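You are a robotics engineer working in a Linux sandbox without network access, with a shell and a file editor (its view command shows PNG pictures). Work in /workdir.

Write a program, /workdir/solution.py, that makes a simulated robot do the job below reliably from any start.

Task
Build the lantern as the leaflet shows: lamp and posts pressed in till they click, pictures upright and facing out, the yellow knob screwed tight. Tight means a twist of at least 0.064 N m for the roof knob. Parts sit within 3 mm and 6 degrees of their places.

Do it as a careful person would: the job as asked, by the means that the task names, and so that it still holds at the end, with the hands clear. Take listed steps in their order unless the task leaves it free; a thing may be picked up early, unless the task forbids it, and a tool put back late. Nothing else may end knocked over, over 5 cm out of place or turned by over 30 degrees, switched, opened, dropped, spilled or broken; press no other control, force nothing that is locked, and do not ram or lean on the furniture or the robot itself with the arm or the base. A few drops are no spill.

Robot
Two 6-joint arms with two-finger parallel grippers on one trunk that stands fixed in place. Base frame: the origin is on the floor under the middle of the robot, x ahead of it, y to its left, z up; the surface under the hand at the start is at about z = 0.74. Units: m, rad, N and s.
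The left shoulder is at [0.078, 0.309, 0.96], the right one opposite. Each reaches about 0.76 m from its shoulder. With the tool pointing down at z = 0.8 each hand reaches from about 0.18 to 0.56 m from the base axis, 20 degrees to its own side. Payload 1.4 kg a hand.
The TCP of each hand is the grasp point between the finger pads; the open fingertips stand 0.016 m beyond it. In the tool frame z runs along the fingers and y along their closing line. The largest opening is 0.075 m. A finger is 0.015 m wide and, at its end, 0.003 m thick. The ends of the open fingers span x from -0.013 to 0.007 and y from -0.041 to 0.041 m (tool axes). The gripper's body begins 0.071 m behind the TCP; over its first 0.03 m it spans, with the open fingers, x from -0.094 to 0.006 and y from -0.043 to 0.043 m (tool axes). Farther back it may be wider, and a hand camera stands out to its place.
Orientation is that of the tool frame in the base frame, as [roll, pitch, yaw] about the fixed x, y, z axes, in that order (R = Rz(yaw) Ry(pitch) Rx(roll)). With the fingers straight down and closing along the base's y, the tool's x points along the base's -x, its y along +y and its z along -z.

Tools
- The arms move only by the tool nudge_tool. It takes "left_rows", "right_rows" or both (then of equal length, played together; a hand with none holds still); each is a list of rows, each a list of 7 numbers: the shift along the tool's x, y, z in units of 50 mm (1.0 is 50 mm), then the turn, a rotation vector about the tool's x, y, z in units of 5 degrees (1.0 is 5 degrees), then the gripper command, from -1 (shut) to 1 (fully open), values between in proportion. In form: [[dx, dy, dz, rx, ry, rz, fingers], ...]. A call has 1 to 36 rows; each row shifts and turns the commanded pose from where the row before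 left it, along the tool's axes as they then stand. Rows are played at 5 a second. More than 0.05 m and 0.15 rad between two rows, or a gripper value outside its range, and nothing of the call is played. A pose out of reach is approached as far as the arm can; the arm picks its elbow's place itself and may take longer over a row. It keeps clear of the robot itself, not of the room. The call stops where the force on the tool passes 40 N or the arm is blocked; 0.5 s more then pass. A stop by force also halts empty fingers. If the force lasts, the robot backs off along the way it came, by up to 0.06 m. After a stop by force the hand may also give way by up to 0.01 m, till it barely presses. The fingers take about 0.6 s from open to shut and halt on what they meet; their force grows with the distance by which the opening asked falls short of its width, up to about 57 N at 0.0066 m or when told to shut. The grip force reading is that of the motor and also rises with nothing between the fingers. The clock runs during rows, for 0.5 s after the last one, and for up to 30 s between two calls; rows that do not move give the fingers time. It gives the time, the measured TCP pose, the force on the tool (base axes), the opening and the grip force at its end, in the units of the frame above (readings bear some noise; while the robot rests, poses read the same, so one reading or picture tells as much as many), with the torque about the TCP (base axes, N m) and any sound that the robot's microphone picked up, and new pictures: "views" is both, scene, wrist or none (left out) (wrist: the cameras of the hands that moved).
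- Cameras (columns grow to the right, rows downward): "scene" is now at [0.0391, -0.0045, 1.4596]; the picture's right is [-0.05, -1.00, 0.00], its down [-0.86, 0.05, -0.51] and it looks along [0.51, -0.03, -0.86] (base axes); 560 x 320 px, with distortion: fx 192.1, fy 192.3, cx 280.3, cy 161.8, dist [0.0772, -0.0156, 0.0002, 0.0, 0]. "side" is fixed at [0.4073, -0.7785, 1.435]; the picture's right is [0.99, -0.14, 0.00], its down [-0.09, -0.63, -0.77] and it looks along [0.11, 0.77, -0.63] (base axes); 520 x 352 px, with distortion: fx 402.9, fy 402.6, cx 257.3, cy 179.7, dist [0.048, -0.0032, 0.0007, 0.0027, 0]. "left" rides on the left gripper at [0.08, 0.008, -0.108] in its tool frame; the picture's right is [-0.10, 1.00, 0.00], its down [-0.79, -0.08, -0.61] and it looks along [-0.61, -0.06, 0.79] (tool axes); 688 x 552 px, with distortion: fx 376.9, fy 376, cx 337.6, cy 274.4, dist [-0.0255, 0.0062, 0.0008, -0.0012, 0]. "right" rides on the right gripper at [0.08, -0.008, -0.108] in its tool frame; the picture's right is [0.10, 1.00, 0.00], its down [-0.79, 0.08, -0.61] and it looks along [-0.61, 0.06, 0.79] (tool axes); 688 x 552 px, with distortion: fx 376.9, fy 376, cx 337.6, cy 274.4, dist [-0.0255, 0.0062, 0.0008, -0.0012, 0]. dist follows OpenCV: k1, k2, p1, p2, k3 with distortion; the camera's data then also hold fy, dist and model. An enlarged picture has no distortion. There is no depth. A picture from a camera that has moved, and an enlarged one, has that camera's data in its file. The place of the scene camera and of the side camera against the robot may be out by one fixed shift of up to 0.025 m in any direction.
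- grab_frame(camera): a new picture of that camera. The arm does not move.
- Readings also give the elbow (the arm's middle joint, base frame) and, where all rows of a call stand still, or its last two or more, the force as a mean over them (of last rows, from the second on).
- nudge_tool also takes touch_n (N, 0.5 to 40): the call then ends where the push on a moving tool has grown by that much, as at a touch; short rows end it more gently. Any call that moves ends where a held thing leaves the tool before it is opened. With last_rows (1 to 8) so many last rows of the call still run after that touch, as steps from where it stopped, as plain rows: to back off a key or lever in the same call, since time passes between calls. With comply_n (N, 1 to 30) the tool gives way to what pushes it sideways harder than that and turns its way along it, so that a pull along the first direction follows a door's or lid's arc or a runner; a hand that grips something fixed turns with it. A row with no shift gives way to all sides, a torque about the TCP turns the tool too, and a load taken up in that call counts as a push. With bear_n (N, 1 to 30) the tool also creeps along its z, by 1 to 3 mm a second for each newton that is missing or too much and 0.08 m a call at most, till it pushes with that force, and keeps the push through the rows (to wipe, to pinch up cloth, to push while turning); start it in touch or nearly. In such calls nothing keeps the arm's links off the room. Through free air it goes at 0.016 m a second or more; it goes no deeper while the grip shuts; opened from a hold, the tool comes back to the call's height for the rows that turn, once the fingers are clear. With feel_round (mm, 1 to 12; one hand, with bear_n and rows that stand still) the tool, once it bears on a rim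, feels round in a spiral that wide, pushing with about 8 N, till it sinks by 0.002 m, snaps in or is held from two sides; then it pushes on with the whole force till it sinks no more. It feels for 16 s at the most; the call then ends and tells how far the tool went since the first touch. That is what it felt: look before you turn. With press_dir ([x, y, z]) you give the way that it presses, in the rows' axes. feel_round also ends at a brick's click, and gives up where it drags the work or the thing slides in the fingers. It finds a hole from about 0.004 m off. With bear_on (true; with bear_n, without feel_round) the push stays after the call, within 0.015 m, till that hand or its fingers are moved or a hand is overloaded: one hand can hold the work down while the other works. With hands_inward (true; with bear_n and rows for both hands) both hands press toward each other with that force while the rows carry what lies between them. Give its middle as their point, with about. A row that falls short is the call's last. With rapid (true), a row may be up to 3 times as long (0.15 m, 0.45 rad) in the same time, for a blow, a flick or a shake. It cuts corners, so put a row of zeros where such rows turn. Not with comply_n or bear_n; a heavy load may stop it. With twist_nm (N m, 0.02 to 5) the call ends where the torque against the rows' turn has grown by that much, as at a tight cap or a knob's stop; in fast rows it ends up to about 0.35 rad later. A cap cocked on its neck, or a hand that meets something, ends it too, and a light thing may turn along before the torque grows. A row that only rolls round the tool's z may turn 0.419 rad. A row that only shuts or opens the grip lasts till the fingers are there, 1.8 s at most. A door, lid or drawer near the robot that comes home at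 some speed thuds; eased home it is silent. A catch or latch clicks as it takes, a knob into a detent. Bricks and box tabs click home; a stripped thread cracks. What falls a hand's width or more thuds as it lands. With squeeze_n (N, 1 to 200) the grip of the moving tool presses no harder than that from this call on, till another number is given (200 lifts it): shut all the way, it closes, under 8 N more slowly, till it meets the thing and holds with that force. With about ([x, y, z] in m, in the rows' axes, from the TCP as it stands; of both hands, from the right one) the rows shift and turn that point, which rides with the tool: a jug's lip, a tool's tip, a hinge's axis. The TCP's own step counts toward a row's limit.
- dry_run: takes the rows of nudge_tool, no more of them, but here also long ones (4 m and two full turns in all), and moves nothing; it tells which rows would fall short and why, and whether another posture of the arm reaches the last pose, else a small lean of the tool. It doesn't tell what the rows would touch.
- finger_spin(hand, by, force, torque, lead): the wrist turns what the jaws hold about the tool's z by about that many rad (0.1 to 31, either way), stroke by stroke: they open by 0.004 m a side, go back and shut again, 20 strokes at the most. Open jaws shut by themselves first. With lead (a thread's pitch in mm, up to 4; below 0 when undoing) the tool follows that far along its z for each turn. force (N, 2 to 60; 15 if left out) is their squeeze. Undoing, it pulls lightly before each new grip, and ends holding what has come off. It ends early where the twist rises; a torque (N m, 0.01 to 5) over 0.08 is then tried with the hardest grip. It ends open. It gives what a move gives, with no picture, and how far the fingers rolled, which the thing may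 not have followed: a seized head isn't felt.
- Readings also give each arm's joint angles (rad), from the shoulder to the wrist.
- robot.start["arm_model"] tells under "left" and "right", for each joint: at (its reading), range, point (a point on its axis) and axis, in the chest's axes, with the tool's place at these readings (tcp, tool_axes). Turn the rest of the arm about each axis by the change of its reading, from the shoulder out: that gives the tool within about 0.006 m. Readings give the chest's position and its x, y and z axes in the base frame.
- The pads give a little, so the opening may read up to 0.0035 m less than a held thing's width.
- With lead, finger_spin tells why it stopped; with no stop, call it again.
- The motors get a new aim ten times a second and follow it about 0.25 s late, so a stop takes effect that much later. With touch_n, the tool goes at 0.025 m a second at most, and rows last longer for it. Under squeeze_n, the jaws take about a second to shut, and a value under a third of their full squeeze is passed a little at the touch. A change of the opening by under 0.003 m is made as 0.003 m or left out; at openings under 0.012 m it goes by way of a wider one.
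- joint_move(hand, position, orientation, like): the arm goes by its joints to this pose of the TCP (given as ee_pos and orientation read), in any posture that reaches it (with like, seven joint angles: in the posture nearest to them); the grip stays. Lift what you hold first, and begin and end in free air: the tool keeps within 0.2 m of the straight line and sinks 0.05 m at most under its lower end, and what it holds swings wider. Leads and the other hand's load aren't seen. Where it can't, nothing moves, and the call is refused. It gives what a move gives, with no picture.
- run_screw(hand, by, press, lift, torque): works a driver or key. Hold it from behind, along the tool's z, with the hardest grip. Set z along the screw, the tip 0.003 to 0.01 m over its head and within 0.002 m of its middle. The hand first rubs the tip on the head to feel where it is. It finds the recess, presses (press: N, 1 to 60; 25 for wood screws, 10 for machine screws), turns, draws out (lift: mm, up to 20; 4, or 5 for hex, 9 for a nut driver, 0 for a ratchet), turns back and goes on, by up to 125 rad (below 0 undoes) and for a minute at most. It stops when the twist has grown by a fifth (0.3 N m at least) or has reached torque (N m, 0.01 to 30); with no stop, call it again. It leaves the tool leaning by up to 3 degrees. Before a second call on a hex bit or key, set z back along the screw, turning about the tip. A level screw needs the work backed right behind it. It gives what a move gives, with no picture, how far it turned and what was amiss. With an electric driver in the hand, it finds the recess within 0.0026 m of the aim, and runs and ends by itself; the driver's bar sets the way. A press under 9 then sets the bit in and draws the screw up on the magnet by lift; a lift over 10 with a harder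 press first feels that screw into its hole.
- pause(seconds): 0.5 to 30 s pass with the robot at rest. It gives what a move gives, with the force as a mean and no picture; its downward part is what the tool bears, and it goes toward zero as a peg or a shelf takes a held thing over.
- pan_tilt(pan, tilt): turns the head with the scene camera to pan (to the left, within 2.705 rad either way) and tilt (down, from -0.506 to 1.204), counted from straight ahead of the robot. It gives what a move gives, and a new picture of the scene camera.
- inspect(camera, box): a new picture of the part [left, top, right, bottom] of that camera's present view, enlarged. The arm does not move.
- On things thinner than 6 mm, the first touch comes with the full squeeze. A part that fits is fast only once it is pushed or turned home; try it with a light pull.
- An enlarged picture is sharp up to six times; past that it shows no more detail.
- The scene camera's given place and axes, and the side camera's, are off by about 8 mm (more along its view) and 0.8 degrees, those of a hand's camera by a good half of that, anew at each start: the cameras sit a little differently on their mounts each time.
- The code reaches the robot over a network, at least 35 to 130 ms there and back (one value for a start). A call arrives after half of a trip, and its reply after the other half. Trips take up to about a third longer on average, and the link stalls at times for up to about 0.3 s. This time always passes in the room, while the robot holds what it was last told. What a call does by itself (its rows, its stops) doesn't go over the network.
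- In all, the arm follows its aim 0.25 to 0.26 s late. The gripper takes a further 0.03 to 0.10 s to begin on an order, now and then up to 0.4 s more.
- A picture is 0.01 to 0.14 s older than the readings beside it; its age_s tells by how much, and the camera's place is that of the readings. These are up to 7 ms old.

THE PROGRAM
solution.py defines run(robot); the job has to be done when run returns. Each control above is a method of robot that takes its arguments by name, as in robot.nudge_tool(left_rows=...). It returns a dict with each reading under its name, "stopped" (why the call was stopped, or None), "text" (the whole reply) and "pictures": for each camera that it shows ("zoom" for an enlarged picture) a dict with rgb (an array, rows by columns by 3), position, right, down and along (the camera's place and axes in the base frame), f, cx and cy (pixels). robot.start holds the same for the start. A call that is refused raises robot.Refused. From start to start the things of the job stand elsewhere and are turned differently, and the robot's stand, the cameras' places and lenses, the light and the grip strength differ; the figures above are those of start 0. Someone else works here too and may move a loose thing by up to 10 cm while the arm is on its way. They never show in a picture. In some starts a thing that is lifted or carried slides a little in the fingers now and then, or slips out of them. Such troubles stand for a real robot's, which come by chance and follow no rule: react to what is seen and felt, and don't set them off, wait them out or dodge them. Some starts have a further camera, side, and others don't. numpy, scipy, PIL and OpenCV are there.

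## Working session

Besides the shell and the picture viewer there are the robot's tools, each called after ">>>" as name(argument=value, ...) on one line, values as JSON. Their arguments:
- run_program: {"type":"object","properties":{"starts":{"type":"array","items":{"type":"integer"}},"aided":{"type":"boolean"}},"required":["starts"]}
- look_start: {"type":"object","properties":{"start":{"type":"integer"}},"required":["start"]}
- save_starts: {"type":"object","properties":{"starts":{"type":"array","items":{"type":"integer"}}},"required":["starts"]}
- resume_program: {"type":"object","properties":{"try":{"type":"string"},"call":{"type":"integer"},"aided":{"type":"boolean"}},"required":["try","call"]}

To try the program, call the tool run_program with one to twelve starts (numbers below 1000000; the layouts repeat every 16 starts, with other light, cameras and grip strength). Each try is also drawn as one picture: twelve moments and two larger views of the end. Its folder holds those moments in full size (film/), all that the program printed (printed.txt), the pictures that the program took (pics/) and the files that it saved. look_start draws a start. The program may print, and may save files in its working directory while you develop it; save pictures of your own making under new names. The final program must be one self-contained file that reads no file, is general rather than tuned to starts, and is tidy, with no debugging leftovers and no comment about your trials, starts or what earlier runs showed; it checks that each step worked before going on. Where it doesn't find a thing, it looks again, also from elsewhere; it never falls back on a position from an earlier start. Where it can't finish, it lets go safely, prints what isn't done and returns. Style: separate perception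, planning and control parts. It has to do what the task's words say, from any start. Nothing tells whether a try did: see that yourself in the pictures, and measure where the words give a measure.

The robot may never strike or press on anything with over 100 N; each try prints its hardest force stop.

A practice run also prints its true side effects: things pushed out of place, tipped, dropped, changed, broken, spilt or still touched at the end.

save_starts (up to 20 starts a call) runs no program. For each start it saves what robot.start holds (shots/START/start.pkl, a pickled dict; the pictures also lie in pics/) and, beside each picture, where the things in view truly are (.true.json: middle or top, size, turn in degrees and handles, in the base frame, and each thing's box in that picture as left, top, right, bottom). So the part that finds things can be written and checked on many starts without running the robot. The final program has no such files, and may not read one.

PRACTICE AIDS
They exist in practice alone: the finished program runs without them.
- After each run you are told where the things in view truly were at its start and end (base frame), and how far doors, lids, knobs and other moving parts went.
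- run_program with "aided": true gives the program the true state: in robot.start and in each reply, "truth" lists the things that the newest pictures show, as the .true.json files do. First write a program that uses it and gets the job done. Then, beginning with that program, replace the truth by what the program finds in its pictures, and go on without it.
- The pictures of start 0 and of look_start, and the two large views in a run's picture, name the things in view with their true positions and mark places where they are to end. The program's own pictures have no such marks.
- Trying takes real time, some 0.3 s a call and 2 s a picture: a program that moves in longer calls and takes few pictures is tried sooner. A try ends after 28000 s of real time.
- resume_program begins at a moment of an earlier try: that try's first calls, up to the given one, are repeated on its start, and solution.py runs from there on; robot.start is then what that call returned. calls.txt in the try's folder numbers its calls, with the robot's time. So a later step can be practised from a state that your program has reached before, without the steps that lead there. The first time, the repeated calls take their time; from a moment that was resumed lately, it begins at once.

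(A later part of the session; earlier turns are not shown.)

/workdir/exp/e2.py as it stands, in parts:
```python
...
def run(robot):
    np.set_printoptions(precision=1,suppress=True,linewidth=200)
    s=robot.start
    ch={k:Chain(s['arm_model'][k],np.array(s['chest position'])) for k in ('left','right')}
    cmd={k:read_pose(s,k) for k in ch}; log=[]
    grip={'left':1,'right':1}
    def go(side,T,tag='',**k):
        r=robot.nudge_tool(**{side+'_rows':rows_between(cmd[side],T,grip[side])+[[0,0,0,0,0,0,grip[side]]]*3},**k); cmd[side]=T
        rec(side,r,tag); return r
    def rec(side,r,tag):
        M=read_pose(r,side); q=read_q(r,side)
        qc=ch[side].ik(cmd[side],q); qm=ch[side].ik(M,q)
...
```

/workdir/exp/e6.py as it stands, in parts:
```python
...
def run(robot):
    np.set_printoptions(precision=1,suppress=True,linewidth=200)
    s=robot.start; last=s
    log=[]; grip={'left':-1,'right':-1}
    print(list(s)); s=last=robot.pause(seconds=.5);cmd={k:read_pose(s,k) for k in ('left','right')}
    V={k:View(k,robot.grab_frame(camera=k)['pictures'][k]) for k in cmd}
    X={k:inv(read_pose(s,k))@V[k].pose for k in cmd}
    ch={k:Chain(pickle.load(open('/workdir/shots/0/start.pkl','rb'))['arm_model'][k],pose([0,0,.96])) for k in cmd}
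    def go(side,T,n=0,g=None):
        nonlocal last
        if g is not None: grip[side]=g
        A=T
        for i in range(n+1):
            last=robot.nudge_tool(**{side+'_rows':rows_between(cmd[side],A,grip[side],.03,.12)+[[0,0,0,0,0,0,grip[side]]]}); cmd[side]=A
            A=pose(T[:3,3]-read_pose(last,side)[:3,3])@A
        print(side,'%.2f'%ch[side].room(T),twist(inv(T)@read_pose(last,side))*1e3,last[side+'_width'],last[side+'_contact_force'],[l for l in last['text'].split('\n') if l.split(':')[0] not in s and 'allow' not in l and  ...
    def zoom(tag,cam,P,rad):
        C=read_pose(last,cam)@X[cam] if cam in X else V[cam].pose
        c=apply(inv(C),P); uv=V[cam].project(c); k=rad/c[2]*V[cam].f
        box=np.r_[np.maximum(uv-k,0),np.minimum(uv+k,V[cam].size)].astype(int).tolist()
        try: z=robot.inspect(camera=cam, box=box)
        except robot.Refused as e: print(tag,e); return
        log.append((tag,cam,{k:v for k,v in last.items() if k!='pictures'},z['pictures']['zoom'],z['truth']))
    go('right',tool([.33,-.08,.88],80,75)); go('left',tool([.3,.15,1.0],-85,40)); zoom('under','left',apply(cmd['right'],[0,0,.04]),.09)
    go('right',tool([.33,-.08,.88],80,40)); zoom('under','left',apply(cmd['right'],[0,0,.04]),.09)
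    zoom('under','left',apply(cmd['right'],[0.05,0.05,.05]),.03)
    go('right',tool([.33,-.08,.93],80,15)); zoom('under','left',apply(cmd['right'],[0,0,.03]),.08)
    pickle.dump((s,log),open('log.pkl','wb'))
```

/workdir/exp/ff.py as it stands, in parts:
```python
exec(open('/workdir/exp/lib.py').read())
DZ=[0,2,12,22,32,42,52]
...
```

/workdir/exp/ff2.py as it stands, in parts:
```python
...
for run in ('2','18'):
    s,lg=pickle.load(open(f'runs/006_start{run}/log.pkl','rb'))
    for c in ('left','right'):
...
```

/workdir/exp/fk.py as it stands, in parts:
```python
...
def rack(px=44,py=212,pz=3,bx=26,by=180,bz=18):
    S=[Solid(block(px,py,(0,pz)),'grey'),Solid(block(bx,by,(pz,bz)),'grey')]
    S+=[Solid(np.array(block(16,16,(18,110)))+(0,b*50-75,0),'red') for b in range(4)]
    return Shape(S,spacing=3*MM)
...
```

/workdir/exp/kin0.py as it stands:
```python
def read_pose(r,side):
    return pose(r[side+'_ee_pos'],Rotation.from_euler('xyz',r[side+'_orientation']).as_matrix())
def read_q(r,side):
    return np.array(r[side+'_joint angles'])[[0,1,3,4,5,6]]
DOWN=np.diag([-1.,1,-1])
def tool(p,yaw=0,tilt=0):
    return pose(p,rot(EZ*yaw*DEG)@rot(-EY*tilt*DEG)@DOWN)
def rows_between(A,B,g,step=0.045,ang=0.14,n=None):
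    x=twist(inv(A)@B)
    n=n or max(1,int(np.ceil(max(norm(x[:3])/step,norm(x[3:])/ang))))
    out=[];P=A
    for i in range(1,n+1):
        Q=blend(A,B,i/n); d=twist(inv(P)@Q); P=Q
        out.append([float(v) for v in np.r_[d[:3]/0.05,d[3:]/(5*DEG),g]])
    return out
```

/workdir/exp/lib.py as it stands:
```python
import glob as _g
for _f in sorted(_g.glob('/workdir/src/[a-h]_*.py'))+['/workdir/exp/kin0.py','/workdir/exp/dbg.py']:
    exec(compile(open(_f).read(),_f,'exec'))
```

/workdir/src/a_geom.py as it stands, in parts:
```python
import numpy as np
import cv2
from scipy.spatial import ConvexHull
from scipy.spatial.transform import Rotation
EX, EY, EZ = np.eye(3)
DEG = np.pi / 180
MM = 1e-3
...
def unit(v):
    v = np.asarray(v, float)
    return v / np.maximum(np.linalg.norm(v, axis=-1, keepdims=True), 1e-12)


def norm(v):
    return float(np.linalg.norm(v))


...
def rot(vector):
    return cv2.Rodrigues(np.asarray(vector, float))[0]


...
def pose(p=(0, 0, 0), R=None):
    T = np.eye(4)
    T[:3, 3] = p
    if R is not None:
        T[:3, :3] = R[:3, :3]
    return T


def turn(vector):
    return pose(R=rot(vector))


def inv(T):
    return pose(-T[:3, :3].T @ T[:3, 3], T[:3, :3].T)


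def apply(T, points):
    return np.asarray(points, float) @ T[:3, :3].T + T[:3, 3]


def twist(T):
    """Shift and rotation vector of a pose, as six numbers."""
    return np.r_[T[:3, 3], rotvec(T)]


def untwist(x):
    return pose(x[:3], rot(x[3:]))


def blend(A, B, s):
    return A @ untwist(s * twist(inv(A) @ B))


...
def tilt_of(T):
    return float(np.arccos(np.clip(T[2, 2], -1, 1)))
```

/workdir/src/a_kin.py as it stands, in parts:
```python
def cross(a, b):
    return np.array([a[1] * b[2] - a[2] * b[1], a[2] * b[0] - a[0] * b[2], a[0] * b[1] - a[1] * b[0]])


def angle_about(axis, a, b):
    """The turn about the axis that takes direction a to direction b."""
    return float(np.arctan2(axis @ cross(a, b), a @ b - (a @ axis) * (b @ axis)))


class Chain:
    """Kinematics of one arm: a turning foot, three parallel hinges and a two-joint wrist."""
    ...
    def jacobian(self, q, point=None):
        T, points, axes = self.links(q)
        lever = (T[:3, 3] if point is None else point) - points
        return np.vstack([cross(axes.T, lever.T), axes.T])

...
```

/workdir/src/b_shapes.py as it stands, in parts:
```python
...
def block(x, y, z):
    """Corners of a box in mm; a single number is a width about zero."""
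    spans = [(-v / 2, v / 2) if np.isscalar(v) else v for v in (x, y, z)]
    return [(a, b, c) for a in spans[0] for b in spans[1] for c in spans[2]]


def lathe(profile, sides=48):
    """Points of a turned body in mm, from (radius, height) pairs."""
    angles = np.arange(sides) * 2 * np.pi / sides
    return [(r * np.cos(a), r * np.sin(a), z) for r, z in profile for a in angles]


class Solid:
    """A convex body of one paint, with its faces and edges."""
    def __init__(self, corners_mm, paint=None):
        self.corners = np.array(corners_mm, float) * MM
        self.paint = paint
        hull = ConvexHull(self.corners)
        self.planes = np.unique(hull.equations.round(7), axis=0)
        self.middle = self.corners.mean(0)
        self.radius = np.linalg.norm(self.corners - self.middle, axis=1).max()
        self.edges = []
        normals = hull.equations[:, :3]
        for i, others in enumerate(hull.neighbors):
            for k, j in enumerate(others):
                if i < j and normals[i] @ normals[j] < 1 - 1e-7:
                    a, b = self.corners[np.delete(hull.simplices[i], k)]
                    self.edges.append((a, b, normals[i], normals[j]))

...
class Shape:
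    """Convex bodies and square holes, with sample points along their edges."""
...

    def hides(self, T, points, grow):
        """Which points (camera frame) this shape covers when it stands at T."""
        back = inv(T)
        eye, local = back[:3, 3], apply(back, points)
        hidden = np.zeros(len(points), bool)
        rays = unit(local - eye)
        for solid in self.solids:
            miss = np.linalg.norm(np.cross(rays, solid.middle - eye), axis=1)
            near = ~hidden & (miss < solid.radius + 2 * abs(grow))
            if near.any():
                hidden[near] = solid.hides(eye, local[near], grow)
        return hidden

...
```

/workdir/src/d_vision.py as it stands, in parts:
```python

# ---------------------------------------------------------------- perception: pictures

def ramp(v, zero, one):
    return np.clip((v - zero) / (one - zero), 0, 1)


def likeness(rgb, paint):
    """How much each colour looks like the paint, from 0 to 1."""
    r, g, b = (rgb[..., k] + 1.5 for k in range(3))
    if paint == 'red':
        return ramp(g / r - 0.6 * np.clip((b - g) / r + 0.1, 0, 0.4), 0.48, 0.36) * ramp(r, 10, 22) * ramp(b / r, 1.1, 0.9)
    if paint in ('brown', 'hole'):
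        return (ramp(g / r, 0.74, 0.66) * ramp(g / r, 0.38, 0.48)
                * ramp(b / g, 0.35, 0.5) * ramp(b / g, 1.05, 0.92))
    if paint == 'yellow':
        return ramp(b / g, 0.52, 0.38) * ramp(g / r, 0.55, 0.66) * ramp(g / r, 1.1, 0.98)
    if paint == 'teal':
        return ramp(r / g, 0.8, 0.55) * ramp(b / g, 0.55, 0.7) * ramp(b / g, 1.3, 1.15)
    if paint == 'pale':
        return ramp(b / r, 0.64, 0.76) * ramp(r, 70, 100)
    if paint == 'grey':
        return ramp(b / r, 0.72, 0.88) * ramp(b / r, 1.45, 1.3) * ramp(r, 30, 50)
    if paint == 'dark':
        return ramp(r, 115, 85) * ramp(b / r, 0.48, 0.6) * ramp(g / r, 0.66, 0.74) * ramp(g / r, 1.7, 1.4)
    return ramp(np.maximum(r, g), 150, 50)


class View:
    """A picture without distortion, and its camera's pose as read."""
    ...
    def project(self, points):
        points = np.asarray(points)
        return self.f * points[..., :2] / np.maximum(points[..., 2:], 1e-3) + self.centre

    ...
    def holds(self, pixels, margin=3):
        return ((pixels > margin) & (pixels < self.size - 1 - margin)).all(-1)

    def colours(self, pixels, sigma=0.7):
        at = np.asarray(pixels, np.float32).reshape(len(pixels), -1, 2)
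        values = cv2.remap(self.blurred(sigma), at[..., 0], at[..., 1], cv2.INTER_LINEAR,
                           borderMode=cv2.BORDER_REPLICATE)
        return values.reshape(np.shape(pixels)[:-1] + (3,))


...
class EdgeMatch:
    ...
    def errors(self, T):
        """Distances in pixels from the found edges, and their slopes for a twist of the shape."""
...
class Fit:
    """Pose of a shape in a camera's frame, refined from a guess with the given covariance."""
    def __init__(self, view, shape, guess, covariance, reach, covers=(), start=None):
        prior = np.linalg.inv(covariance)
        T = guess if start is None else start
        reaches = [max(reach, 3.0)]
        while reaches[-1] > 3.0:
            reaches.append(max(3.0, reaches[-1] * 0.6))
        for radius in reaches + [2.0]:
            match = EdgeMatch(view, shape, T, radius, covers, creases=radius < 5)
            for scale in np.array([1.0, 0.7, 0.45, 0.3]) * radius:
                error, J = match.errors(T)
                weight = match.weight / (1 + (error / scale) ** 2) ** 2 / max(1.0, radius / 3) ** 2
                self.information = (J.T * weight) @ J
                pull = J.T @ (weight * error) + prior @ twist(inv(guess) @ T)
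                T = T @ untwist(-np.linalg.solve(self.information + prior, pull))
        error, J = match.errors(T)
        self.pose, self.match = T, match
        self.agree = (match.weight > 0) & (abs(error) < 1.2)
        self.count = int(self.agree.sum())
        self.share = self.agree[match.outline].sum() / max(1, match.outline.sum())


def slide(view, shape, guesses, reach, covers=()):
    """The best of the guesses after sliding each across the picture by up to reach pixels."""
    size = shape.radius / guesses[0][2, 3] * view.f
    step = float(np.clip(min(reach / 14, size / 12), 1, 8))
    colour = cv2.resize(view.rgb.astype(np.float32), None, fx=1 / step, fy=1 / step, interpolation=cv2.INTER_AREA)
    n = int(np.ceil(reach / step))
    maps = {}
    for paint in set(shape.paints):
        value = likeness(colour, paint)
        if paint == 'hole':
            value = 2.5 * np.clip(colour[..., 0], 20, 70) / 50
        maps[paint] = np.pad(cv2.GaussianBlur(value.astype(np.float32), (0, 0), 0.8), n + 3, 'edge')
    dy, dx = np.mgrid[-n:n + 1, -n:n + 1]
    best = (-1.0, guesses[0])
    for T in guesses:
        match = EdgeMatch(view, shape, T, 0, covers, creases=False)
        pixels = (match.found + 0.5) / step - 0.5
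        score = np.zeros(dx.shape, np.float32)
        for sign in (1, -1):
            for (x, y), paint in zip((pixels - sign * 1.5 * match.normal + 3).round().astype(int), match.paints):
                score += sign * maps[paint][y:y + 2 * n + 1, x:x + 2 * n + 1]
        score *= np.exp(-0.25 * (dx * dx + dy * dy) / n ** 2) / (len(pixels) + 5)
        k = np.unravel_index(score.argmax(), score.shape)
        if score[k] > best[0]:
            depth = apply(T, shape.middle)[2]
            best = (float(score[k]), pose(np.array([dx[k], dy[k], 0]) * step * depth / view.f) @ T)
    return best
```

View /workdir/pics/m.png

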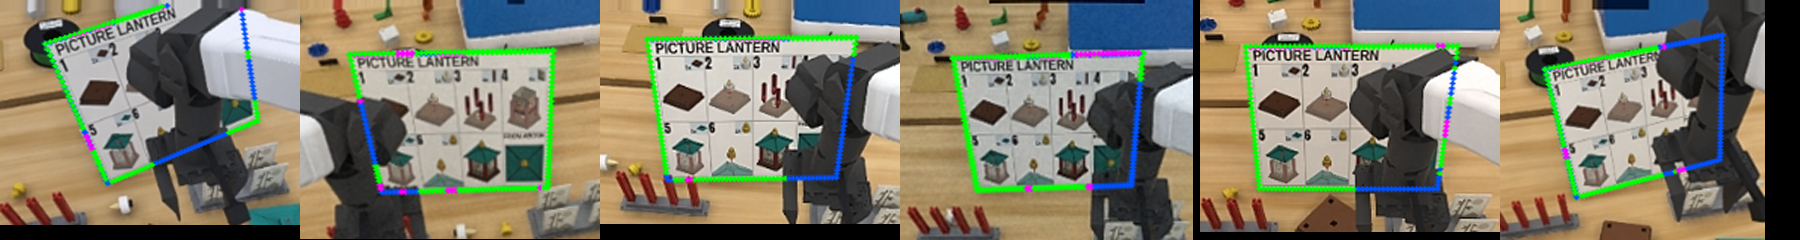

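```bash
cd /workdir && cat > src/c_parts.py <<'E'


# ---------------------------------------------------------------- the kit and the hand (mm)

TABLE = 0.74
CORNER = 42.7
POST_HEIGHT = 92
SKIRT = 8
BOSS = 54
QUARTERS = [turn(EZ * k * 90 * DEG) for k in range(4)]


def at(x, y, z):
    return pose(np.array([x, y, z]) * MM)


def lying(height, middle, slope=0):
    return at(0, 0, height) @ turn(EY * (90 + slope) * DEG) @ at(0, 0, -middle)


def moved(corners, shift=(0, 0, 0), mirror=(1, 1, 1)):
    return (np.array(corners) + shift) * mirror


@dataclass(eq=False)
class Kind:
    """What all things of one sort have in common."""
    name: str
    shape: Shape
    bulk: list              # convex bodies to keep clear of
    rests: list             # the ways it lies on the table
    sides: int = 1          # turns about its z that leave it looking the same
    slots: tuple = ()       # where it holds other things
    width: float = 0        # across the grip
    floor: float = 0        # how far down its z the fingers reach
    bite: float = 0         # how far below its axis they reach while it lies
    depth: float = 0        # how far it goes into its seat
    tilt: float = 0         # the handiest tilt of the hand, in degrees

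    def __post_init__(self):
        self.paint = self.shape.solids[0].paint
        self.bulk = Shape([Solid(corners) for corners in self.bulk])
        self.skin = self.bulk.skin(7 * MM)


def post_shape():
    top = POST_HEIGHT
    ribs = [moved(block((1.85, 8), (1.85, 8), (0, top - 3)) + block((3.35, 8), (3.35, 8), (0, top)), mirror=(a, b, 1))
            for a in (-1, 1) for b in (-1, 1)]
    core = block(9.4, 9.4, (0, top - 3)) + block(6.5, 6.5, (0, top))
    peg = block(10, 10, (-10.7, 0)) + block(7.4, 7.4, (-12, 0))
    return Shape([Solid(corners, 'red') for corners in ribs + [core, peg]])


def roof_shape():
    walls = [moved(wall, mirror=(a, a, 1)) for a in (-1, 1)
             for wall in (block((52.3, 56), 112, (0, SKIRT)), block(112, (52.3, 56), (0, SKIRT)))]
    teal = [block(132, 132, (SKIRT, 10.5)), block(26, 26, (38, BOSS))] + walls
    return Shape([Solid(corners, 'teal') for corners in teal] + [Solid(corners) for corners in ROOF_SLOPES]
                 + [Solid(lathe([(4, BOSS), (4, 63.2), (3, 65)], 24), 'grey')], spacing=3 * MM)


def rack_shape(plate, bar, height, holes=()):
    return Shape([Solid(block(*plate, (0, 3)), 'grey'), Solid(block(*bar, (3, height)), 'grey')], holes, 4 * MM)


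ROOF_SLOPES = [block(a, a, (9, low)) + block(b, b, (9, high))
               for a, low, b, high in ((130, 10.4, 90, 15), (90, 15, 58, 24), (58, 24, 26, 38))]
SHEET = block((0, 3), 420, (0, 1)) + block((148, 151), 420, (264, 265))

BASE = Kind('base', Shape([Solid(block(114, 114, (-14, 0)), 'brown'), Solid(block(122, 122, (-26, -14)), 'brown')],
                          [(0, 0, 0, 12.8)] + [(a * CORNER, b * CORNER, 0, 10.8) for a in (-1, 1) for b in (-1, 1)],
                          4 * MM),
            [block(114, 114, (-26, 0)) + block(122, 122, (-26, -14))], [at(0, 0, 26)], 4)
LAMP = Kind('lamp', Shape([Solid(lathe([(18.2, 0), (19, 0.8), (19, 17.2), (18.2, 18)]), 'pale'),
                           Solid(block(12, 12, (-7.8, 0)) + block(9.6, 9.6, (-9, 0)), 'black'),
                           Solid(lathe([(7.5, 18), (8, 26), (5.5, 35), (1, 43)], 12))]),
            [lathe([(19, 0), (19, 18)], 12), block(12, 12, (-9, 42))], [lying(18.2, 9)], 4,
            width=38, floor=3.5, bite=8, depth=9)
POST = Kind('post', post_shape(), [block(16, 16, (0, POST_HEIGHT)), block(10, 10, (-12, 0))], [lying(8, 40)], 4,
            width=16, floor=68, bite=4, depth=12, tilt=-20)
PANEL = Kind('panel', Shape([Solid(block(75, 3, (0, 90)), 'pale')]), [block(75, 3, (0, 90))],
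             [at(0, 45, 1.5) @ turn(EX * 90 * DEG)], 2, width=3, floor=60, depth=POST_HEIGHT, tilt=-10)
ROOF = Kind('roof', roof_shape(), ROOF_SLOPES + [block(132, 132, (SKIRT, 11)), block(112, 112, (0, SKIRT)),
                                                 block(26, 26, (38, BOSS)), block(8, 8, (BOSS, 65))], [np.eye(4)], 4,
            width=26, floor=41, depth=SKIRT, tilt=-20)
KNOB = Kind('knob', Shape([Solid(lathe([(12.7, 0), (12.7, 12.8), (5.5, 18)]), 'yellow'),
                           Solid(lathe([(5, 18), (8.1, 22), (8.1, 25.4), (0.9, 34)]), 'yellow')]),
            [lathe([(13, 0), (13, 13), (8, 26), (1, 34)], 12)], [lying(12.3, 12), np.eye(4)], 12,
            width=25.4, floor=3, bite=7.5, depth=11)
POST_RACK = Kind('post rack', rack_shape((42, 208), (28, 184), 18), [block(42, 208, (0, 18))], [np.eye(4)], 2,
                 [at(0, y, 18) for y in (-75, -25, 25, 75)])
PANEL_RACK = Kind('panel rack', rack_shape((90, 228), (76, 204), 17), [block(90, 228, (0, 18))], [np.eye(4)], 2,
                  [at(x, y, 4) @ QUARTERS[1] for x in (-30, 30) for y in (-55, 55)])
STAND = Kind('stand', rack_shape((40, 56), (26, 26), 13, [(0, 0, 13, 13.2)]),
             [block(40, 56, (0, 6)), block(26, 26, (0, 13))], [np.eye(4)], 2, [at(0, 0, 13)])
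LEAFLET = Kind('leaflet', Shape([Solid(SHEET, 'pale')], spacing=10 * MM), [SHEET + block((0, 195), 420, (0, 1))],
               [at(-75, 0, 0)])

# Sections of a finger: z, x of its sloping edge, y of its inner and outer face.
FINGER_SECTIONS = [(14.1, -4.3, -0.1, 2.8), (2.1, -17.5, 0.3, 4.8), (-12.9, -29.7, 0.9, 7.5),
                   (-23.9, -38.5, 1.4, 12.1), (-33.9, -46.7, 1.7, 16.2), (-41.9, -57.7, 2.1, 19.6),
                   (-50, -94, 2, 24), (-64, -94, 2, 26)]
FINGER_END = np.array([(6.5, 0, 15), (-4.5, 0, 15)]) * MM
PAD = np.array([-2, 0, 4]) * MM
PALM = Shape([Solid(block((-94, 10), 100, (-85, -57))), Solid(moved(lathe([(34, -200), (34, -85)], 10), (-44, 0, 0)))])
CAMERA_MOUNT = Shape([Solid(moved(block(28, 44, 28), (86, 0, -116))), Solid(block((-14, 80), 30, (-142, -124)))])
LINKS = [Shape([Solid(lathe([(radius, -radius), (radius, length + radius)], 10))])
         for radius, length in ((50, 264), (45, 252), (40, 84))]


@lru_cache(None)
def fingers(opening):
    """Both fingers at an opening given in mm."""
    solids = []
    for side in (-1, 1):
        rings = [[(x, side * (opening / 2 + y), z) for x in (back, 6.6) for y in (inner, outer)]
                 for z, back, inner, outer in FINGER_SECTIONS]
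        solids += [Solid(a + b, 'dark' if b[0][2] > -45 else None) for a, b in zip(rings, rings[1:])]
    for solid in solids:
        solid.edges = [e for e in solid.edges if e[0][2] != e[1][2] or e[0][2] > 14 * MM]
    return Shape(solids, spacing=1.5 * MM)


@lru_cache(None)
def hand_skin(opening):
    return np.vstack([fingers(opening).skin(9 * MM), PALM.skin(16 * MM), CAMERA_MOUNT.skin(14 * MM)])
E
python - <<'E'
s=open('/workdir/src/b_shapes.py').read()
s=s.replace('''    def hides(self, T, points, grow):
        """Which points (camera''','''    def skin(self, spacing):
        """Points spread over the surface, corners included."""
        points = [self.corners]
        for solid in self.solids:
            for triangle in solid.triangles:
                n = int(np.ptp(triangle, axis=0).max() / spacing) + 1
                points.append(np.array([(i, j, n - i - j) for i in range(n + 1) for j in range(n + 1 - i)])
                              @ triangle / n)
        points = np.vstack(points)
        first = np.unique((points / spacing).round(), axis=0, return_index=True)[1]
        return np.unique(np.vstack([self.corners, points[first]]), axis=0)

    def distance(self, points):
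        return np.min([solid.distance(points) for solid in self.solids], axis=0)

    def hides(self, T, points, grow):
        """Which points (camera''')
s=s.replace("        self.middle = self.corners.mean(0)\n","        self.triangles = self.corners[hull.simplices]\n        self.middle = self.corners.mean(0)\n")
open('/workdir/src/b_shapes.py','w').write(s)
s=open('/workdir/src/a_geom.py').read()
s=s.replace("import numpy as np\nimport cv2\n",'"""Builds the picture lantern: lamp, posts, panels, roof and knob, in the leaflet\'s order."""\nfrom dataclasses import dataclass\nfrom functools import lru_cache\nfrom itertools import product\n\nimport cv2\nimport numpy as np\n')
s=s.replace('''def blend(''','''def raised(T, height):
    return pose(EZ * height) @ T


def adjoint(T):
    A = np.kron(np.eye(2), T[:3, :3])
    A[:3, 3:] = cross(T[:3, 3], T[:3, :3])
    return A


def spread(mm, degrees):
    """Standard deviations of a twist; each argument is one number or one for each axis."""
    return np.r_[np.ones(3) * mm * MM, np.ones(3) * degrees * DEG]


def blend(''')
open('/workdir/src/a_geom.py','w').write(s)
E
cat > src/e_world.py <<'E'


# ---------------------------------------------------------------- perception: where everything is

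UNKNOWNS = 180


class Frame:
    """A pose, and how a small twist of it depends on the unknowns."""

    def __init__(self, T, J=None):
        self.T, self.J = T, np.zeros((6, UNKNOWNS)) if J is None else J

    def __matmul__(self, other):
        other = other if isinstance(other, Frame) else Frame(other)
        return Frame(self.T @ other.T, adjoint(inv(other.T)) @ self.J + other.J)

    def inverse(self):
        return Frame(inv(self.T), -adjoint(self.T) @ self.J)


class Belief:
    """One Kalman filter over the poses of all things and the errors of the arms and cameras."""

    def __init__(self):
        self.P = np.zeros((UNKNOWNS, UNKNOWNS))
        self.owners = []

    def enrol(self, owner, sigma):
        first = self.owners[-1].index.stop if self.owners else 0
        owner.index = slice(first, first + len(sigma))
        self.owners.append(owner)
        self.loosen(owner.index, np.diag(sigma))

    def loosen(self, index, root):
        self.P[index, index] += root @ root.T

    def rewrite(self, index, J):
        """Makes some unknowns a linear function of all."""
        self.P[index] = J @ self.P
        self.P[:, index] = self.P @ J.T

    def covariance(self, frame):
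        return frame.J @ self.P @ frame.J.T

    def surprise(self, H, residual, noise):
        return float(residual @ np.linalg.solve(H @ self.P @ H.T + noise, residual))

    def update(self, H, residual, noise):
        gain = np.linalg.solve(H @ self.P @ H.T + noise, H @ self.P).T
        keep = np.eye(UNKNOWNS) - gain @ H
        self.P = keep @ self.P @ keep.T + gain @ noise @ gain.T
        for owner in self.owners:
            owner.correct(gain[owner.index] @ residual)

    def pin(self, frame, target, sigma):
        """Takes in that a frame is known to stand at the target."""
        self.update(frame.J, twist(inv(frame.T) @ target), np.diag(sigma ** 2))


class Body:
    """Something rigid that stands in the room or rides on a parent."""

    def __init__(self, belief, local, sigma, parent=None, kind=None):
        self.belief, self.local, self.parent, self.kind = belief, local, parent, kind
        self.known = False
        belief.enrol(self, sigma)

    def correct(self, step):
        self.local = self.local @ untwist(step)

    @property
    def T(self):
        return self.local if self.parent is None else self.parent.T @ self.local

    @property
    def middle(self):
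        return apply(self.T, self.kind.shape.middle)

    def frame(self, seen_from=None):
        frame = Frame(self.local, np.eye(UNKNOWNS)[self.index])
        frame = frame if self.parent is None else self.parent.frame() @ frame
        return frame if seen_from is None else seen_from.frame().inverse() @ frame

    def put(self, frame, parent=None):
        self.local, self.parent = frame.T, parent
        self.belief.rewrite(self.index, frame.J)

    def attach(self, parent):
        self.put(self.frame(parent), parent)

    def loosen(self, sigma, axes):
        """Allows that it has moved by about sigma along and about the given axes."""
        self.belief.loosen(self.index, adjoint(inv(self.T) @ axes) * sigma)

    def rides_on(self, other):
        return self.parent is other or isinstance(self.parent, Body) and self.parent.rides_on(other)

    def rest(self):
        """Takes in that it lies on the table in the nearest of its ways."""
        T = self.T
        way = min(self.kind.rests, key=lambda way: abs(tilt_of(way) - tilt_of(T)))
        on_side = tilt_of(way) > 0.2
        heading = T[:3, 2] if on_side else T[:3, 0]
        level = turn(EZ * angle_about(EZ, way[:3, 2 if on_side else 0], heading))
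        pivot = apply(inv(way), way[2, 3] * EZ)
        grip = pose(pivot, rot(cross(EZ, T[:3, :3].T @ (level @ way)[:3, 2])).T @ T[:3, :3].T @ level[:3, :3])
        target = pose([*apply(T, pivot)[:2], TABLE + way[2, 3]], level)
        sigma = spread((500, 500, 0.5), (90, 2, 90)) if on_side else spread((500, 500, 0.2), (0.15, 0.15, 90))
        self.belief.pin(self.frame() @ grip, target, sigma)


class Hand:
    """Where a hand truly is, given its motors' angles: zero errors, sag, play and a wandering rest."""

    OFFSET = np.array([20, 25, 25, 45, 35, 45]) * 1e-3
    SAG = np.array([0, 30, 40, 80, 80, 50]) * 1e-3
    PLAY = np.array([2.5, 1, 1, 3, 4, 4]) * 1e-3
    WANDER = np.array([1, 1, 1.5, 3, 3, 3]) * 1e-3

    def __init__(self, belief, side, chain):
        self.belief, self.side, self.chain = belief, side, chain
        self.foot = Body(belief, pose(chain.foot), spread(6, 1.2))
        self.errors = np.zeros((4, 6))
        belief.enrol(self, np.r_[self.OFFSET, self.SAG, self.PLAY, self.WANDER])
        self.q, self.way, self.width = chain.at, np.zeros(6), 0.075
        self.T = self.forward(self.q)

    def correct(self, step):
        self.errors += step.reshape(4, 6)
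        self.T = self.forward(self.q)

    def causes(self, q):
        T, points, axes = self.chain.links(q)
        levers = cross(axes.T, (apply(T, (-0.044, 0, -0.1)) - points).T)[2]
        return np.array([np.ones(6), levers, self.way, np.ones(6)])

    def bend(self, q):
        return (self.causes(q) * self.errors).sum(0)

    def stance(self):
        return self.foot.T @ pose(-self.chain.foot)

    def forward(self, q):
        return self.stance() @ self.chain.forward(q + self.bend(q))

    def inverse(self, T):
        """Motor angles that truly put the tool at T, or None."""
        q = self.chain.inverse(inv(self.stance()) @ T)
        return None if q is None else q - self.bend(q - self.errors[0])

    def frame(self):
        causes = self.causes(self.q)
        q = self.q + self.bend(self.q)
        T = self.chain.forward(q)
        slopes = np.kron(np.eye(2), T[:3, :3].T) @ self.chain.jacobian(q)
        J = np.zeros((6, UNKNOWNS))
        J[:, self.index] = np.tile(slopes, 4) * causes.ravel()
        return self.foot.frame() @ Frame(pose(-self.chain.foot) @ T, J)

    def arrive(self, q, way, width):
        travel = abs(q - self.q).max()
        change = (travel / 0.4 + 0.01) * (travel > 0.0015) + 0.15 * abs(way - self.way) ** 2
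        keep = np.exp(-change)
        wander = slice(self.index.stop - 6, self.index.stop)
        self.belief.rewrite(wander, np.eye(UNKNOWNS)[wander] * keep[:, None])
        self.belief.loosen(wander, np.diag(self.WANDER * np.sqrt(1 - keep ** 2)))
        self.q, self.way, self.width = q, way, width
        self.T = self.forward(q)

    def limbs(self, q):
        """Poses of the tool and of the arm's three long links."""
        T, points, axes = self.chain.links(q + self.errors[0] + self.errors[3])
        along = unit(np.diff(points[1:5], axis=0))
        links = [pose(p, np.array([cross(axes[1], z), axes[1], z]).T) for p, z in zip(points[1:4], along)]
        return self.forward(q), [self.stance() @ link for link in links]

    def pieces(self):
        T, links = self.limbs(self.q)
        return [(fingers(round(self.width / MM)), T), (PALM, T), (CAMERA_MOUNT, T)] + list(zip(LINKS, links))


class World:
    """The hands, the cameras and the things of the job."""

    def __init__(self, start):
        self.belief = Belief()
        chest = pose(start['chest position'], np.array(start['chest axes']).T)
        self.hands = {side: Hand(self.belief, side, Chain(start['arm_model'][side], chest))
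                      for side in ('left', 'right')}
        self.cameras = {}
        self.things = []
        self.leaflet, self.base, self.roof, self.post_rack, self.panel_rack, self.stand, self.lamp, self.knob = map(
            self.add, (LEAFLET, BASE, ROOF, POST_RACK, PANEL_RACK, STAND, LAMP, KNOB))
        self.posts = [self.add(POST) for _ in range(4)]
        self.panels = [self.add(PANEL) for _ in range(4)]

    def add(self, kind):
        self.things.append(Body(self.belief, np.eye(4), np.zeros(6), kind=kind))
        return self.things[-1]

    def known(self):
        return [thing for thing in self.things if thing.known]
E
cat > src/f_eyes.py <<'E'


# ---------------------------------------------------------------- perception: finding and measuring things

class Sighting:
    """A fit as a measurement of a thing's frame in a camera, for the Kalman filter."""

    def __init__(self, fit, shape):
        self.fit = fit
        middle = apply(fit.pose, shape.middle)
        ray = pose(middle, rot(unit(cross(EZ, middle)) * np.arccos(unit(middle)[2])))
        far = norm(middle) / MM
        floor = adjoint(inv(fit.pose) @ ray) * spread(0.05 + np.array([3e-4, 3e-4, 1.2e-3]) * far, 0.12)
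        values, vectors = np.linalg.eigh(fit.information)
        firm = values > 1e-9 * values.max()
        self.rows = (vectors * np.sqrt(abs(values))).T[firm]
        self.rest = -(vectors.T @ fit.slope)[firm] / np.sqrt(values[firm])
        self.noise = np.eye(firm.sum()) + self.rows @ floor @ floor.T @ self.rows.T

    def terms(self, frame):
        return self.rows @ frame.J, self.rest - self.rows @ twist(inv(self.fit.pose) @ frame.T), self.noise


class Eyes:
    """Takes pictures and brings what they show into the world's belief."""

    def __init__(self, robot, world):
        self.robot, self.world, self.belief = robot, world, world.belief
        self.lenses = {}
        self.overview = None

    def picture(self, camera):
        self.lenses[camera] = View(camera, self.robot.grab_frame(camera=camera)['pictures'][camera])
        return self.lenses[camera]

    def close_up(self, camera, points):
        """An enlarged picture of these points, or None if they are out of sight."""
        lens = self.lenses[camera]
        local = apply(inv(self.world.cameras[camera].T), points)
        pixels = lens.project(local)
        if local[:, 2].min() < 0.01 or not lens.holds(pixels).any():
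            return None
        low, high = np.clip(pixels.min(0), 0, lens.size), np.clip(pixels.max(0), 0, lens.size)
        finest = max(1 / 6, lens.f / local[:, 2].mean() / 7000)
        size = lens.size * np.clip(((high - low) / lens.size).max(), finest, 1)
        corner = np.clip((low + high - size) / 2, 0, lens.size - size)
        if size[0] > 0.85 * lens.size[0]:
            return self.picture(camera)
        box = np.r_[corner, corner + size].astype(int).tolist()
        return View(camera, self.robot.inspect(camera=camera, box=box)['pictures']['zoom'])

    def look(self, camera, things, margin=8 * MM):
        """Measures these things in one enlarged picture; tells for each whether it was seen."""
        corners = np.vstack([apply(thing.T, thing.kind.bulk.corners) for thing in things])
        view = self.close_up(camera, np.vstack([corners + margin * way for way in (EX, EY, -EX, -EY)]))
        return [view is not None and self.measure(view, thing) for thing in things]

    def covers(self, view, thing):
        """What may hide a thing: shapes, their poses in the camera and a margin."""
        back = inv(self.world.cameras[view.camera].T)
        covers = [(other.kind.shape, back @ other.T, 0.5 * MM) for other in self.world.known() if other is not thing]
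        for side, hand in self.world.hands.items():
            own = side == view.camera
            covers += [(shape, back @ T, (1.2 if own else 4) * MM) for shape, T in hand.pieces()[:2 if own else None]]
        return covers

    def fit(self, view, shape, guess, covariance, covers):
        """The best fit near a guess, searching as far as its covariance allows."""
        middle = apply(guess, shape.middle)
        scale = view.f / max(middle[2], 0.05)
        lever = adjoint(pose(-middle) @ guess)[:2]
        doubt = 3 * np.sqrt(np.linalg.eigvalsh(lever @ covariance @ lever.T).max())
        swing = 2 * shape.radius * np.sqrt(min(covariance[3, 3], covariance[4, 4]) + 1e-4)
        loose = covariance + np.diag(spread(1, 1) ** 2)
        covers = [cover for cover in covers if in_line(shape, guess, *cover[:2], doubt + swing)]
        starts = [guess]
        if doubt > 3 * MM:
            starts.insert(0, slide(view, shape, [guess], min(doubt * scale, 220), covers)[1])
        best = None
        for start in starts:
            reach = np.clip((min(doubt, 3 * MM) + min(swing, 3 * MM)) * scale, 4, 28)
            for radius in (reach, min(reach, 9)):
                fit = Fit(view, shape, guess, loose, radius, covers, start)
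                start = fit.pose
                best = fit if best is None or fit.count > best.count else best
                if best.share > 0.9:
                    return best
        return best

    def take(self, sighting, frame, gate=45):
        """Puts a sighting of frame() into the belief unless it contradicts it."""
        H, residual, noise = sighting.terms(frame())
        if self.belief.surprise(H, residual, noise) > gate:
            return False
        for blur in (400, 20):
            if residual @ np.linalg.solve(noise, residual) > 10 * blur:
                self.belief.update(H, residual, noise * blur)
                H, residual, noise = sighting.terms(frame())
        self.belief.update(H, residual, noise)
        return True

    def measure(self, view, thing, share=0.55):
        """Refines a thing's place from a picture; False if it is not seen about there."""
        camera, shape = self.world.cameras[view.camera], thing.kind.shape
        seen = thing.frame(camera)
        corners = apply(seen.T, shape.corners)
        if corners[:, 2].min() < 0.01 or view.holds(view.project(corners)).mean() < 0.3:
            return False
        fit = self.fit(view, shape, seen.T, self.belief.covariance(seen), self.covers(view, thing))
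        if fit.share < share or fit.count < 25:
            return False
        sighting = Sighting(fit, shape)
        if self.take(sighting, lambda: thing.frame(camera)):
            return True
        if fit.share < 0.8:
            return False
        thing.loosen(spread(2, 2), pose(thing.middle))
        return self.take(sighting, lambda: thing.frame(camera))

    def mount_head(self):
        reply = self.robot.pan_tilt(pan=0.0, tilt=1.0)
        self.overview = self.lenses['scene'] = View('scene', reply['pictures']['scene'])
        self.world.cameras['scene'] = Body(self.belief, self.overview.pose, spread(16, 0.8))

    def mount_wrist(self, side):
        """Finds how a camera sits on its hand from the outline of the open fingers."""
        hand, view = self.world.hands[side], self.picture(side)
        if side not in self.world.cameras:
            self.world.cameras[side] = Body(self.belief, inv(hand.chain.forward(hand.q)) @ view.pose,
                                            spread(4.5, 0.4), hand)
        camera, shape = self.world.cameras[side], fingers(round(hand.width / MM))
        seen = camera.frame(hand).inverse()
        fit = self.fit(view, shape, seen.T, self.belief.covariance(seen), [(PALM, seen.T, 6 * MM)])
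        return fit.share > 0.7 and self.take(Sighting(fit, shape), lambda: camera.frame(hand).inverse())

    def ground(self, view, pixels, height):
        """Where the rays of these pixels come down to a height above the table."""
        T = self.world.cameras[view.camera].T
        rays = view.rays(pixels) @ T[:3, :3].T
        return T[:3, 3] + rays * (TABLE + height - T[2, 3]) / np.minimum(rays[..., 2:], -1e-3)

    def patches(self, view, thing):
        """Spots within the arms' reach that show the thing's paint and belong to nothing else."""
        cell = 3 * MM
        x, y = np.mgrid[0.15:0.9:cell, -0.8:0.8:cell]
        kind = thing.kind
        spots = np.dstack([x, y, np.full(x.shape, TABLE + apply(kind.rests[0], kind.shape.middle)[2])])
        local = apply(inv(self.world.cameras[view.camera].T), spots)
        pixels = view.project(local)
        paint = likeness(view.colours(pixels), kind.paint) * view.holds(pixels)
        painted = paint > 0.3
        for shape, T, grow in self.covers(view, thing):
            painted[painted] = ~shape.hides(T, 1.5 * local[painted], grow + 2 * MM)
        size = kind.shape.radius / cell
        score = cv2.GaussianBlur((paint * painted).astype(np.float32), (0, 0), 0.35 * size)
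        found = []
        while len(found) < 5 and score.max() > 0.04:
            peak = np.unravel_index(score.argmax(), score.shape)
            found.append(spots[peak])
            score[np.hypot(x - x[peak], y - y[peak]) < 1.2 * kind.shape.radius] = 0
        return found

    def guesses(self, view, thing, spot, step):
        """Poses in the camera of a thing that rests at a spot, for each of its ways and turns."""
        back, kind = inv(self.world.cameras[view.camera].T), thing.kind
        return [back @ pose([*spot[:2], TABLE]) @ turn(EZ * yaw * DEG) @ way for way in kind.rests
                for yaw in np.arange(0, 360 / (1 if tilt_of(way) > 0.2 else kind.sides), step)]

    def find(self, view, thing):
        """Searches a picture for a thing that rests anywhere on the table."""
        camera, shape = self.world.cameras[view.camera], thing.kind.shape
        covers = self.covers(view, thing)
        rough = []
        for spot in self.patches(view, thing):
            guesses = self.guesses(view, thing, spot, 10 if shape.radius > 0.06 else 30)
            reach = (0.5 * shape.radius + 5 * MM) * view.f / guesses[0][2, 3]
            rough.append(slide(view, shape, guesses, reach, covers))
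        for _, T in sorted(rough, key=lambda item: -item[0])[:3]:
            spot = apply(camera.T @ T, shape.middle)
            close = self.close_up(view.camera, spot + (shape.radius + 15 * MM) * np.array([EX, EY, -EX, -EY]))
            fit = None if close is None else self.best_rest(close, thing, spot, covers)
            if fit is not None and fit.share > 0.65 and fit.count > 40:
                thing.put(camera.frame() @ fit.pose)
                thing.loosen(spread(30, 15), pose(thing.middle))
                self.take(Sighting(fit, shape), lambda: thing.frame(camera))
                thing.rest()
                thing.known = True
                return True
        return False

    def best_rest(self, view, thing, spot, covers):
        """The best fit among all the ways a thing can rest at a spot."""
        camera, shape = self.world.cameras[view.camera], thing.kind.shape
        guesses = self.guesses(view, thing, spot, 6 if shape.radius > 0.06 else 20)
        scale = view.f / guesses[0][2, 3]
        covers = [cover for cover in covers if in_line(shape, guesses[0], *cover[:2], 0.03)]
        slid = sorted((slide(view, shape, [guess], 14 * MM * scale, covers) for guess in guesses),
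                      key=lambda item: -item[0])
        fits = []
        for _, T in slid[:3]:
            seen = camera.frame().inverse() @ (camera.T @ T)
            level = adjoint(inv(camera.T @ T) @ pose(spot)) * spread((4, 4, 2), (2, 2, 8))
            covariance = self.belief.covariance(seen) + level @ level.T
            fit = Fit(view, shape, T, covariance, np.clip(0.12 * shape.radius * scale, 5, 25), covers)
            fits.append(Fit(view, shape, T, covariance, 5, covers, fit.pose))
        return max(fits, key=lambda fit: fit.share)

    def find_racked(self, view, rack, things):
        """Expects a thing in each slot of a rack; tells how many are seen there."""
        for thing, slot in zip(things, rack.kind.slots):
            thing.put(Frame(slot), rack)
            thing.loosen(spread((0.6, 0.6, 0.4), 1), thing.T)
            thing.known = True
        return sum(self.look(view.camera, things, 15 * MM))

    def bare_table(self, points):
        """Which of these points showed the table's wood in the first overview."""
        local = apply(inv(self.world.cameras['scene'].T), points)
        return likeness(self.overview.colours(self.overview.project(local)), 'wood') > 0.5
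E
python - <<'E'
s=open('/workdir/src/d_vision.py').read()
s=s.replace('''    if paint == 'pale':''','''    if paint == 'wood':
        return ramp(b / r, 0.68, 0.62) * ramp(b / r, 0.3, 0.38) * ramp(g / r, 0.6, 0.68) * ramp(r, 60, 90)
    if paint == 'pale':''')
s=s.replace('''                self.information = (J.T * weight) @ J
                pull = J.T @ (weight * error) + prior @ twist(inv(guess) @ T)
                T = T @ untwist(-np.linalg.solve(self.information + prior, pull))
        error, J = match.errors(T)
''','''                pull = J.T @ (weight * error) + prior @ twist(inv(guess) @ T)
                T = T @ untwist(-np.linalg.solve((J.T * weight) @ J + prior, pull))
        error, J = match.errors(T)
        # Blur and rounded edges shift a whole outline in or out, so that much is left open.
        swell = weight * match.outline
        slack = 1 / (swell.sum() + 1 / (0.3 + 0.06 * MM * view.f / T[2, 3]) ** 2)
        self.information = (J.T * weight) @ J - np.outer(J.T @ swell, J.T @ swell) * slack
        self.slope = J.T @ (weight * error) - J.T @ swell * (swell @ error) * slack
''')
s=s.replace('''def slide(view''','''def in_line(shape, T, other, place, slack):
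    """Whether two shapes can overlap as the camera sees them."""
    a, b = apply(T, shape.middle), apply(place, other.middle)
    if norm(b) < 1.2 * other.radius:
        return True
    return norm(unit(a) - unit(b)) < 1.2 * ((shape.radius + slack) / norm(a) + other.radius / norm(b))


def slide(view''')
open('/workdir/src/d_vision.py','w').write(s)
E
cat > exp/t_cal.py <<'E'
exec(open('/workdir/exp/lib.py').read())
np.set_printoptions(precision=1)
class R:
    def grab_frame(s,camera): return s.r
for run in ('2','18'):
  s,log=pickle.load(open(f'runs/006_start{run}/log.pkl','rb'))
  w=World(s); rb=R(); rb.r=s; ey=Eyes(rb,w)
  w.base.put(Frame(pose([.35,-.02,.766],rot(EZ*-35*DEG)))); w.base.loosen(spread((15,15,.1),(.1,.1,1.5)),w.base.T); w.base.known=True
  for side in ('right','left'):
    t=time.time(); print(ey.mount_wrist(side),time.time()-t); h=w.hands[side]
    for tag,sd,cmd,r in log:
        if sd!=side or tag!='cal': continue
        q=read_q(r,side); h.arrive(q,np.tanh((h.chain.inverse(cmd)-q)/.004),r[side+'_width'])
        v=View(side,r['pictures'][side]); a=w.base.frame(w.cameras[side]); t=time.time()
        C=w.belief.covariance(a); F=ey.fit(v,BASE.shape,a.T,C,ey.covers(v,w.base)); su=w.belief.surprise(*Sighting(F,BASE.shape).terms(a))
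        ok=ey.measure(v,w.base); print(ok,'%.2f %5.1f'%(F.share,su),twist(inv(a.T)@F.pose)*1e3,np.sqrt(np.diag(C))*1e3,'%.2f'%(time.time()-t))
    print(h.errors*1e3,twist(h.stance())*1e3)
E
time python exp/t_cal.py | head -80
```

```text
True 0.04245257377624512
True 0.81   1.4 [  0.9 -14.9  -2.  -36.   23.6 -53.5] [23.3 26.4 16.2 61.9 43.3 60. ] 0.10
True 0.98   4.9 [ 2.8 -0.5 -0.1 13.9 -0.5 -3.7] [ 2.5  3.   1.5 10.4  8.1  6.1] 0.06
True 0.96   4.1 [-1.4  0.4 -0.3 -7.4  1.2  1.8] [1.2 1.6 0.8 5.9 4.9 7.5] 0.05
True 0.81   2.3 [ 0.6  0.8  0.9 -2.5 -4.9 -0.5] [1.4 1.7 0.8 5.9 5.  5.1] 0.10
True 0.87   6.2 [-1.   0.2  1.2 -8.3 -3.1  0.2] [1.2 1.5 0.8 5.5 5.2 4. ] 0.11
True 0.83   4.3 [-1.1  0.6 -0.9  2.4 -7.   0.5] [1.2 2.1 1.1 6.7 5.8 3.9] 0.12
True 0.90   9.9 [ -0.7  -0.8   0.7   0.1 -15.2   0.1] [1.3 1.7 1.  5.8 5.7 3.7] 0.11
True 0.98   4.3 [ -0.2  -0.9  -0.8 -12.6  -5.9   0.2] [1.8 2.  0.8 4.9 4.3 4.4] 0.04
True 0.88   2.2 [ 0.9  1.   0.4 -5.8 -4.2 -0.9] [1.4 1.7 0.6 4.3 3.8 3.9] 0.09
True 0.91   1.0 [0.2 0.7 0.3 0.9 4.  0.4] [1.  1.4 0.7 4.4 3.4 3.2] 0.04
True 0.84   4.4 [0.3 0.9 0.8 0.  4.4 0.9] [0.6 0.7 0.4 2.8 2.9 2.4] 0.04
True 0.87   5.2 [ 0.6 -0.5  0.6 -2.6  5.3 -2.6] [0.5 1.2 0.5 3.8 2.8 2.2] 0.10
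True 0.88   5.0 [ -0.3  -1.1   0.1 -12.9   1.1   0.8] [0.7 0.9 0.5 3.  2.8 3.4] 0.04
True 0.89   4.8 [ 0.9  0.6  1.3 -0.4  2.3 -1.5] [0.8 1.2 0.7 4.  2.8 3.7] 0.10
True 0.96   3.8 [-0.2  0.4 -1.   1.6  4.2  0.4] [0.6 0.8 0.4 2.7 2.7 2.6] 0.03
True 0.90   2.1 [-0.1  1.3  0.2  4.3  4.8  1.3] [0.8 1.2 0.5 3.7 2.5 3.6] 0.04
True 1.00   5.0 [-0.5 -1.4 -0.6 -1.   4.4  1.8] [0.7 0.8 0.5 2.7 2.6 3. ] 0.02
True 0.90   1.5 [ 0.4  0.4  0.2 -0.8  4.2  0.3] [0.7 1.2 0.6 3.7 2.6 3.2] 0.10
True 0.89   3.2 [-0.6 -0.6  0.4 -4.9 -3.4  1. ] [0.6 0.8 0.4 2.6 2.6 2.6] 0.04
True 0.86   3.7 [ 0.8 -0.1  0.5 -7.  -4.2 -0.6] [0.8 1.2 0.5 3.5 2.4 3.3] 0.10
True 0.94   7.7 [-0.1  2.9 -0.5  3.4 -0.2  0.2] [1.3 1.5 1.1 4.5 3.4 3.3] 0.05
True 0.83   1.7 [-0.5  0.7 -0.7  4.3  0.1  1.5] [1.4 2.2 1.3 6.2 5.1 4.2] 0.09
True 0.89   6.4 [ -0.4  -3.5   0.6 -13.6   0.3  -0.7] [1.  1.5 0.7 4.6 3.8 3.8] 0.11
[[   6.6   -0.5   -5.6  -27.4  -13.9  -33.8]
 [   0.   -12.6   18.7 -102.2   -0.6    0. ]
 [  -3.5   -0.6    0.2   -0.8   -1.3   -0.8]
 [  -1.2   -0.1    1.1   -1.7    2.8    0.5]] [  9.9 -10.5  -4.  -11.9 -13.2   7.3]
True 0.02902841567993164
True 1.00   2.8 [ -6.2  -1.7  -2.1 -22.3  55.7 -17.6] [23.  18.8 17.1 42.  63.  56.5] 0.05
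False 0.00   0.0 [0. 0. 0. 0. 0. 0.] [ 3.2  2.   1.6 10.5 10.5  5.7] 0.10
True 0.94   5.1 [ 0.7  2.2  0.6 19.9 -6.4  6.5] [ 2.5  2.   1.1 10.2  8.7  8.7] 0.05
True 0.98   5.2 [-0.7 -2.2 -0.1 -8.6  3.4 -7.7] [1.6 1.3 0.8 5.4 6.3 4.9] 0.05
True 0.88   1.6 [0.7 0.4 0.9 5.2 0.1 0.3] [1.5 1.2 0.9 5.6 5.4 4.1] 0.11
False 0.00   0.0 [0. 0. 0. 0. 0. 0.] [1.6 1.4 1.3 6.9 6.5 3.9] 0.10
False 0.00   0.0 [0. 0. 0. 0. 0. 0.] [2.4 2.  1.7 8.3 8.8 4. ] 0.10
False 0.00   0.0 [0. 0. 0. 0. 0. 0.] [2.3 2.2 1.2 7.1 6.5 5.6] 0.08
False 0.00   0.0 [0. 0. 0. 0. 0. 0.] [2.3 2.1 1.1 6.7 6.2 5.6] 0.09
False 0.00   0.0 [0. 0. 0. 0. 0. 0.] [1.8 1.8 1.1 6.7 6.2 5.6] 0.09
False 0.00   0.0 [0. 0. 0. 0. 0. 0.] [1.8 1.8 1.1 6.7 6.2 5.6] 0.09
False 0.00   0.0 [0. 0. 0. 0. 0. 0.] [1.7 1.8 1.1 6.8 6.2 5.6] 0.09
False 0.00   0.0 [0. 0. 0. 0. 0. 0.] [1.8 1.8 1.  6.7 6.2 5.6] 0.09
False 0.00   0.0 [0. 0. 0. 0. 0. 0.] [1.7 1.8 1.  6.7 6.2 5.6] 0.09
True 0.95   6.0 [-0.2 -3.6 -0.4  3.6  0.3 -4.7] [1.8 1.8 1.1 6.7 6.2 5.6] 0.04
False 0.00   0.0 [0. 0. 0. 0. 0. 0.] [1.  0.8 0.7 5.3 4.6 3.3] 0.07
False 0.00   0.0 [0. 0. 0. 0. 0. 0.] [1.2 0.9 0.8 5.5 4.8 3.5] 0.09
False 0.00   0.0 [0. 0. 0. 0. 0. 0.] [1.1 0.9 0.7 5.5 4.8 3.5] 0.07
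False 0.91   0.3 [-0.1  0.  -0.  -0.   0.6  4.6] [1.2 0.9 1.1 5.7 5.2 3.6] 0.04
False 0.00   0.0 [0. 0. 0. 0. 0. 0.] [1.2 1.  0.8 5.6 5.  3.7] 0.08
True 1.00  12.6 [ 1.   2.8 -2.2 19.4 -6.3  8.1] [2.2 1.7 1.8 6.2 6.2 4.3] 0.05
True 0.97   1.8 [ 0.1 -0.6  0.   0.2 -4.8  2.4] [2.5 1.2 1.3 5.4 7.6 5.1] 0.04Traceback (most recent call last):
  File "/workdir/exp/t_cal.py", line 13, in <module>
    q=read_q(r,side); h.arrive(q,np.tanh((h.chain.inverse(cmd)-q)/.004),r[side+'_width'])
                                          ~~~~~~~~~~~~~~~~~~~~^~
TypeError: unsupported operand type(s) for -: 'NoneType' and 'float'

real	0m4.214s
user	0m6.648s
sys	0m0.196s
```

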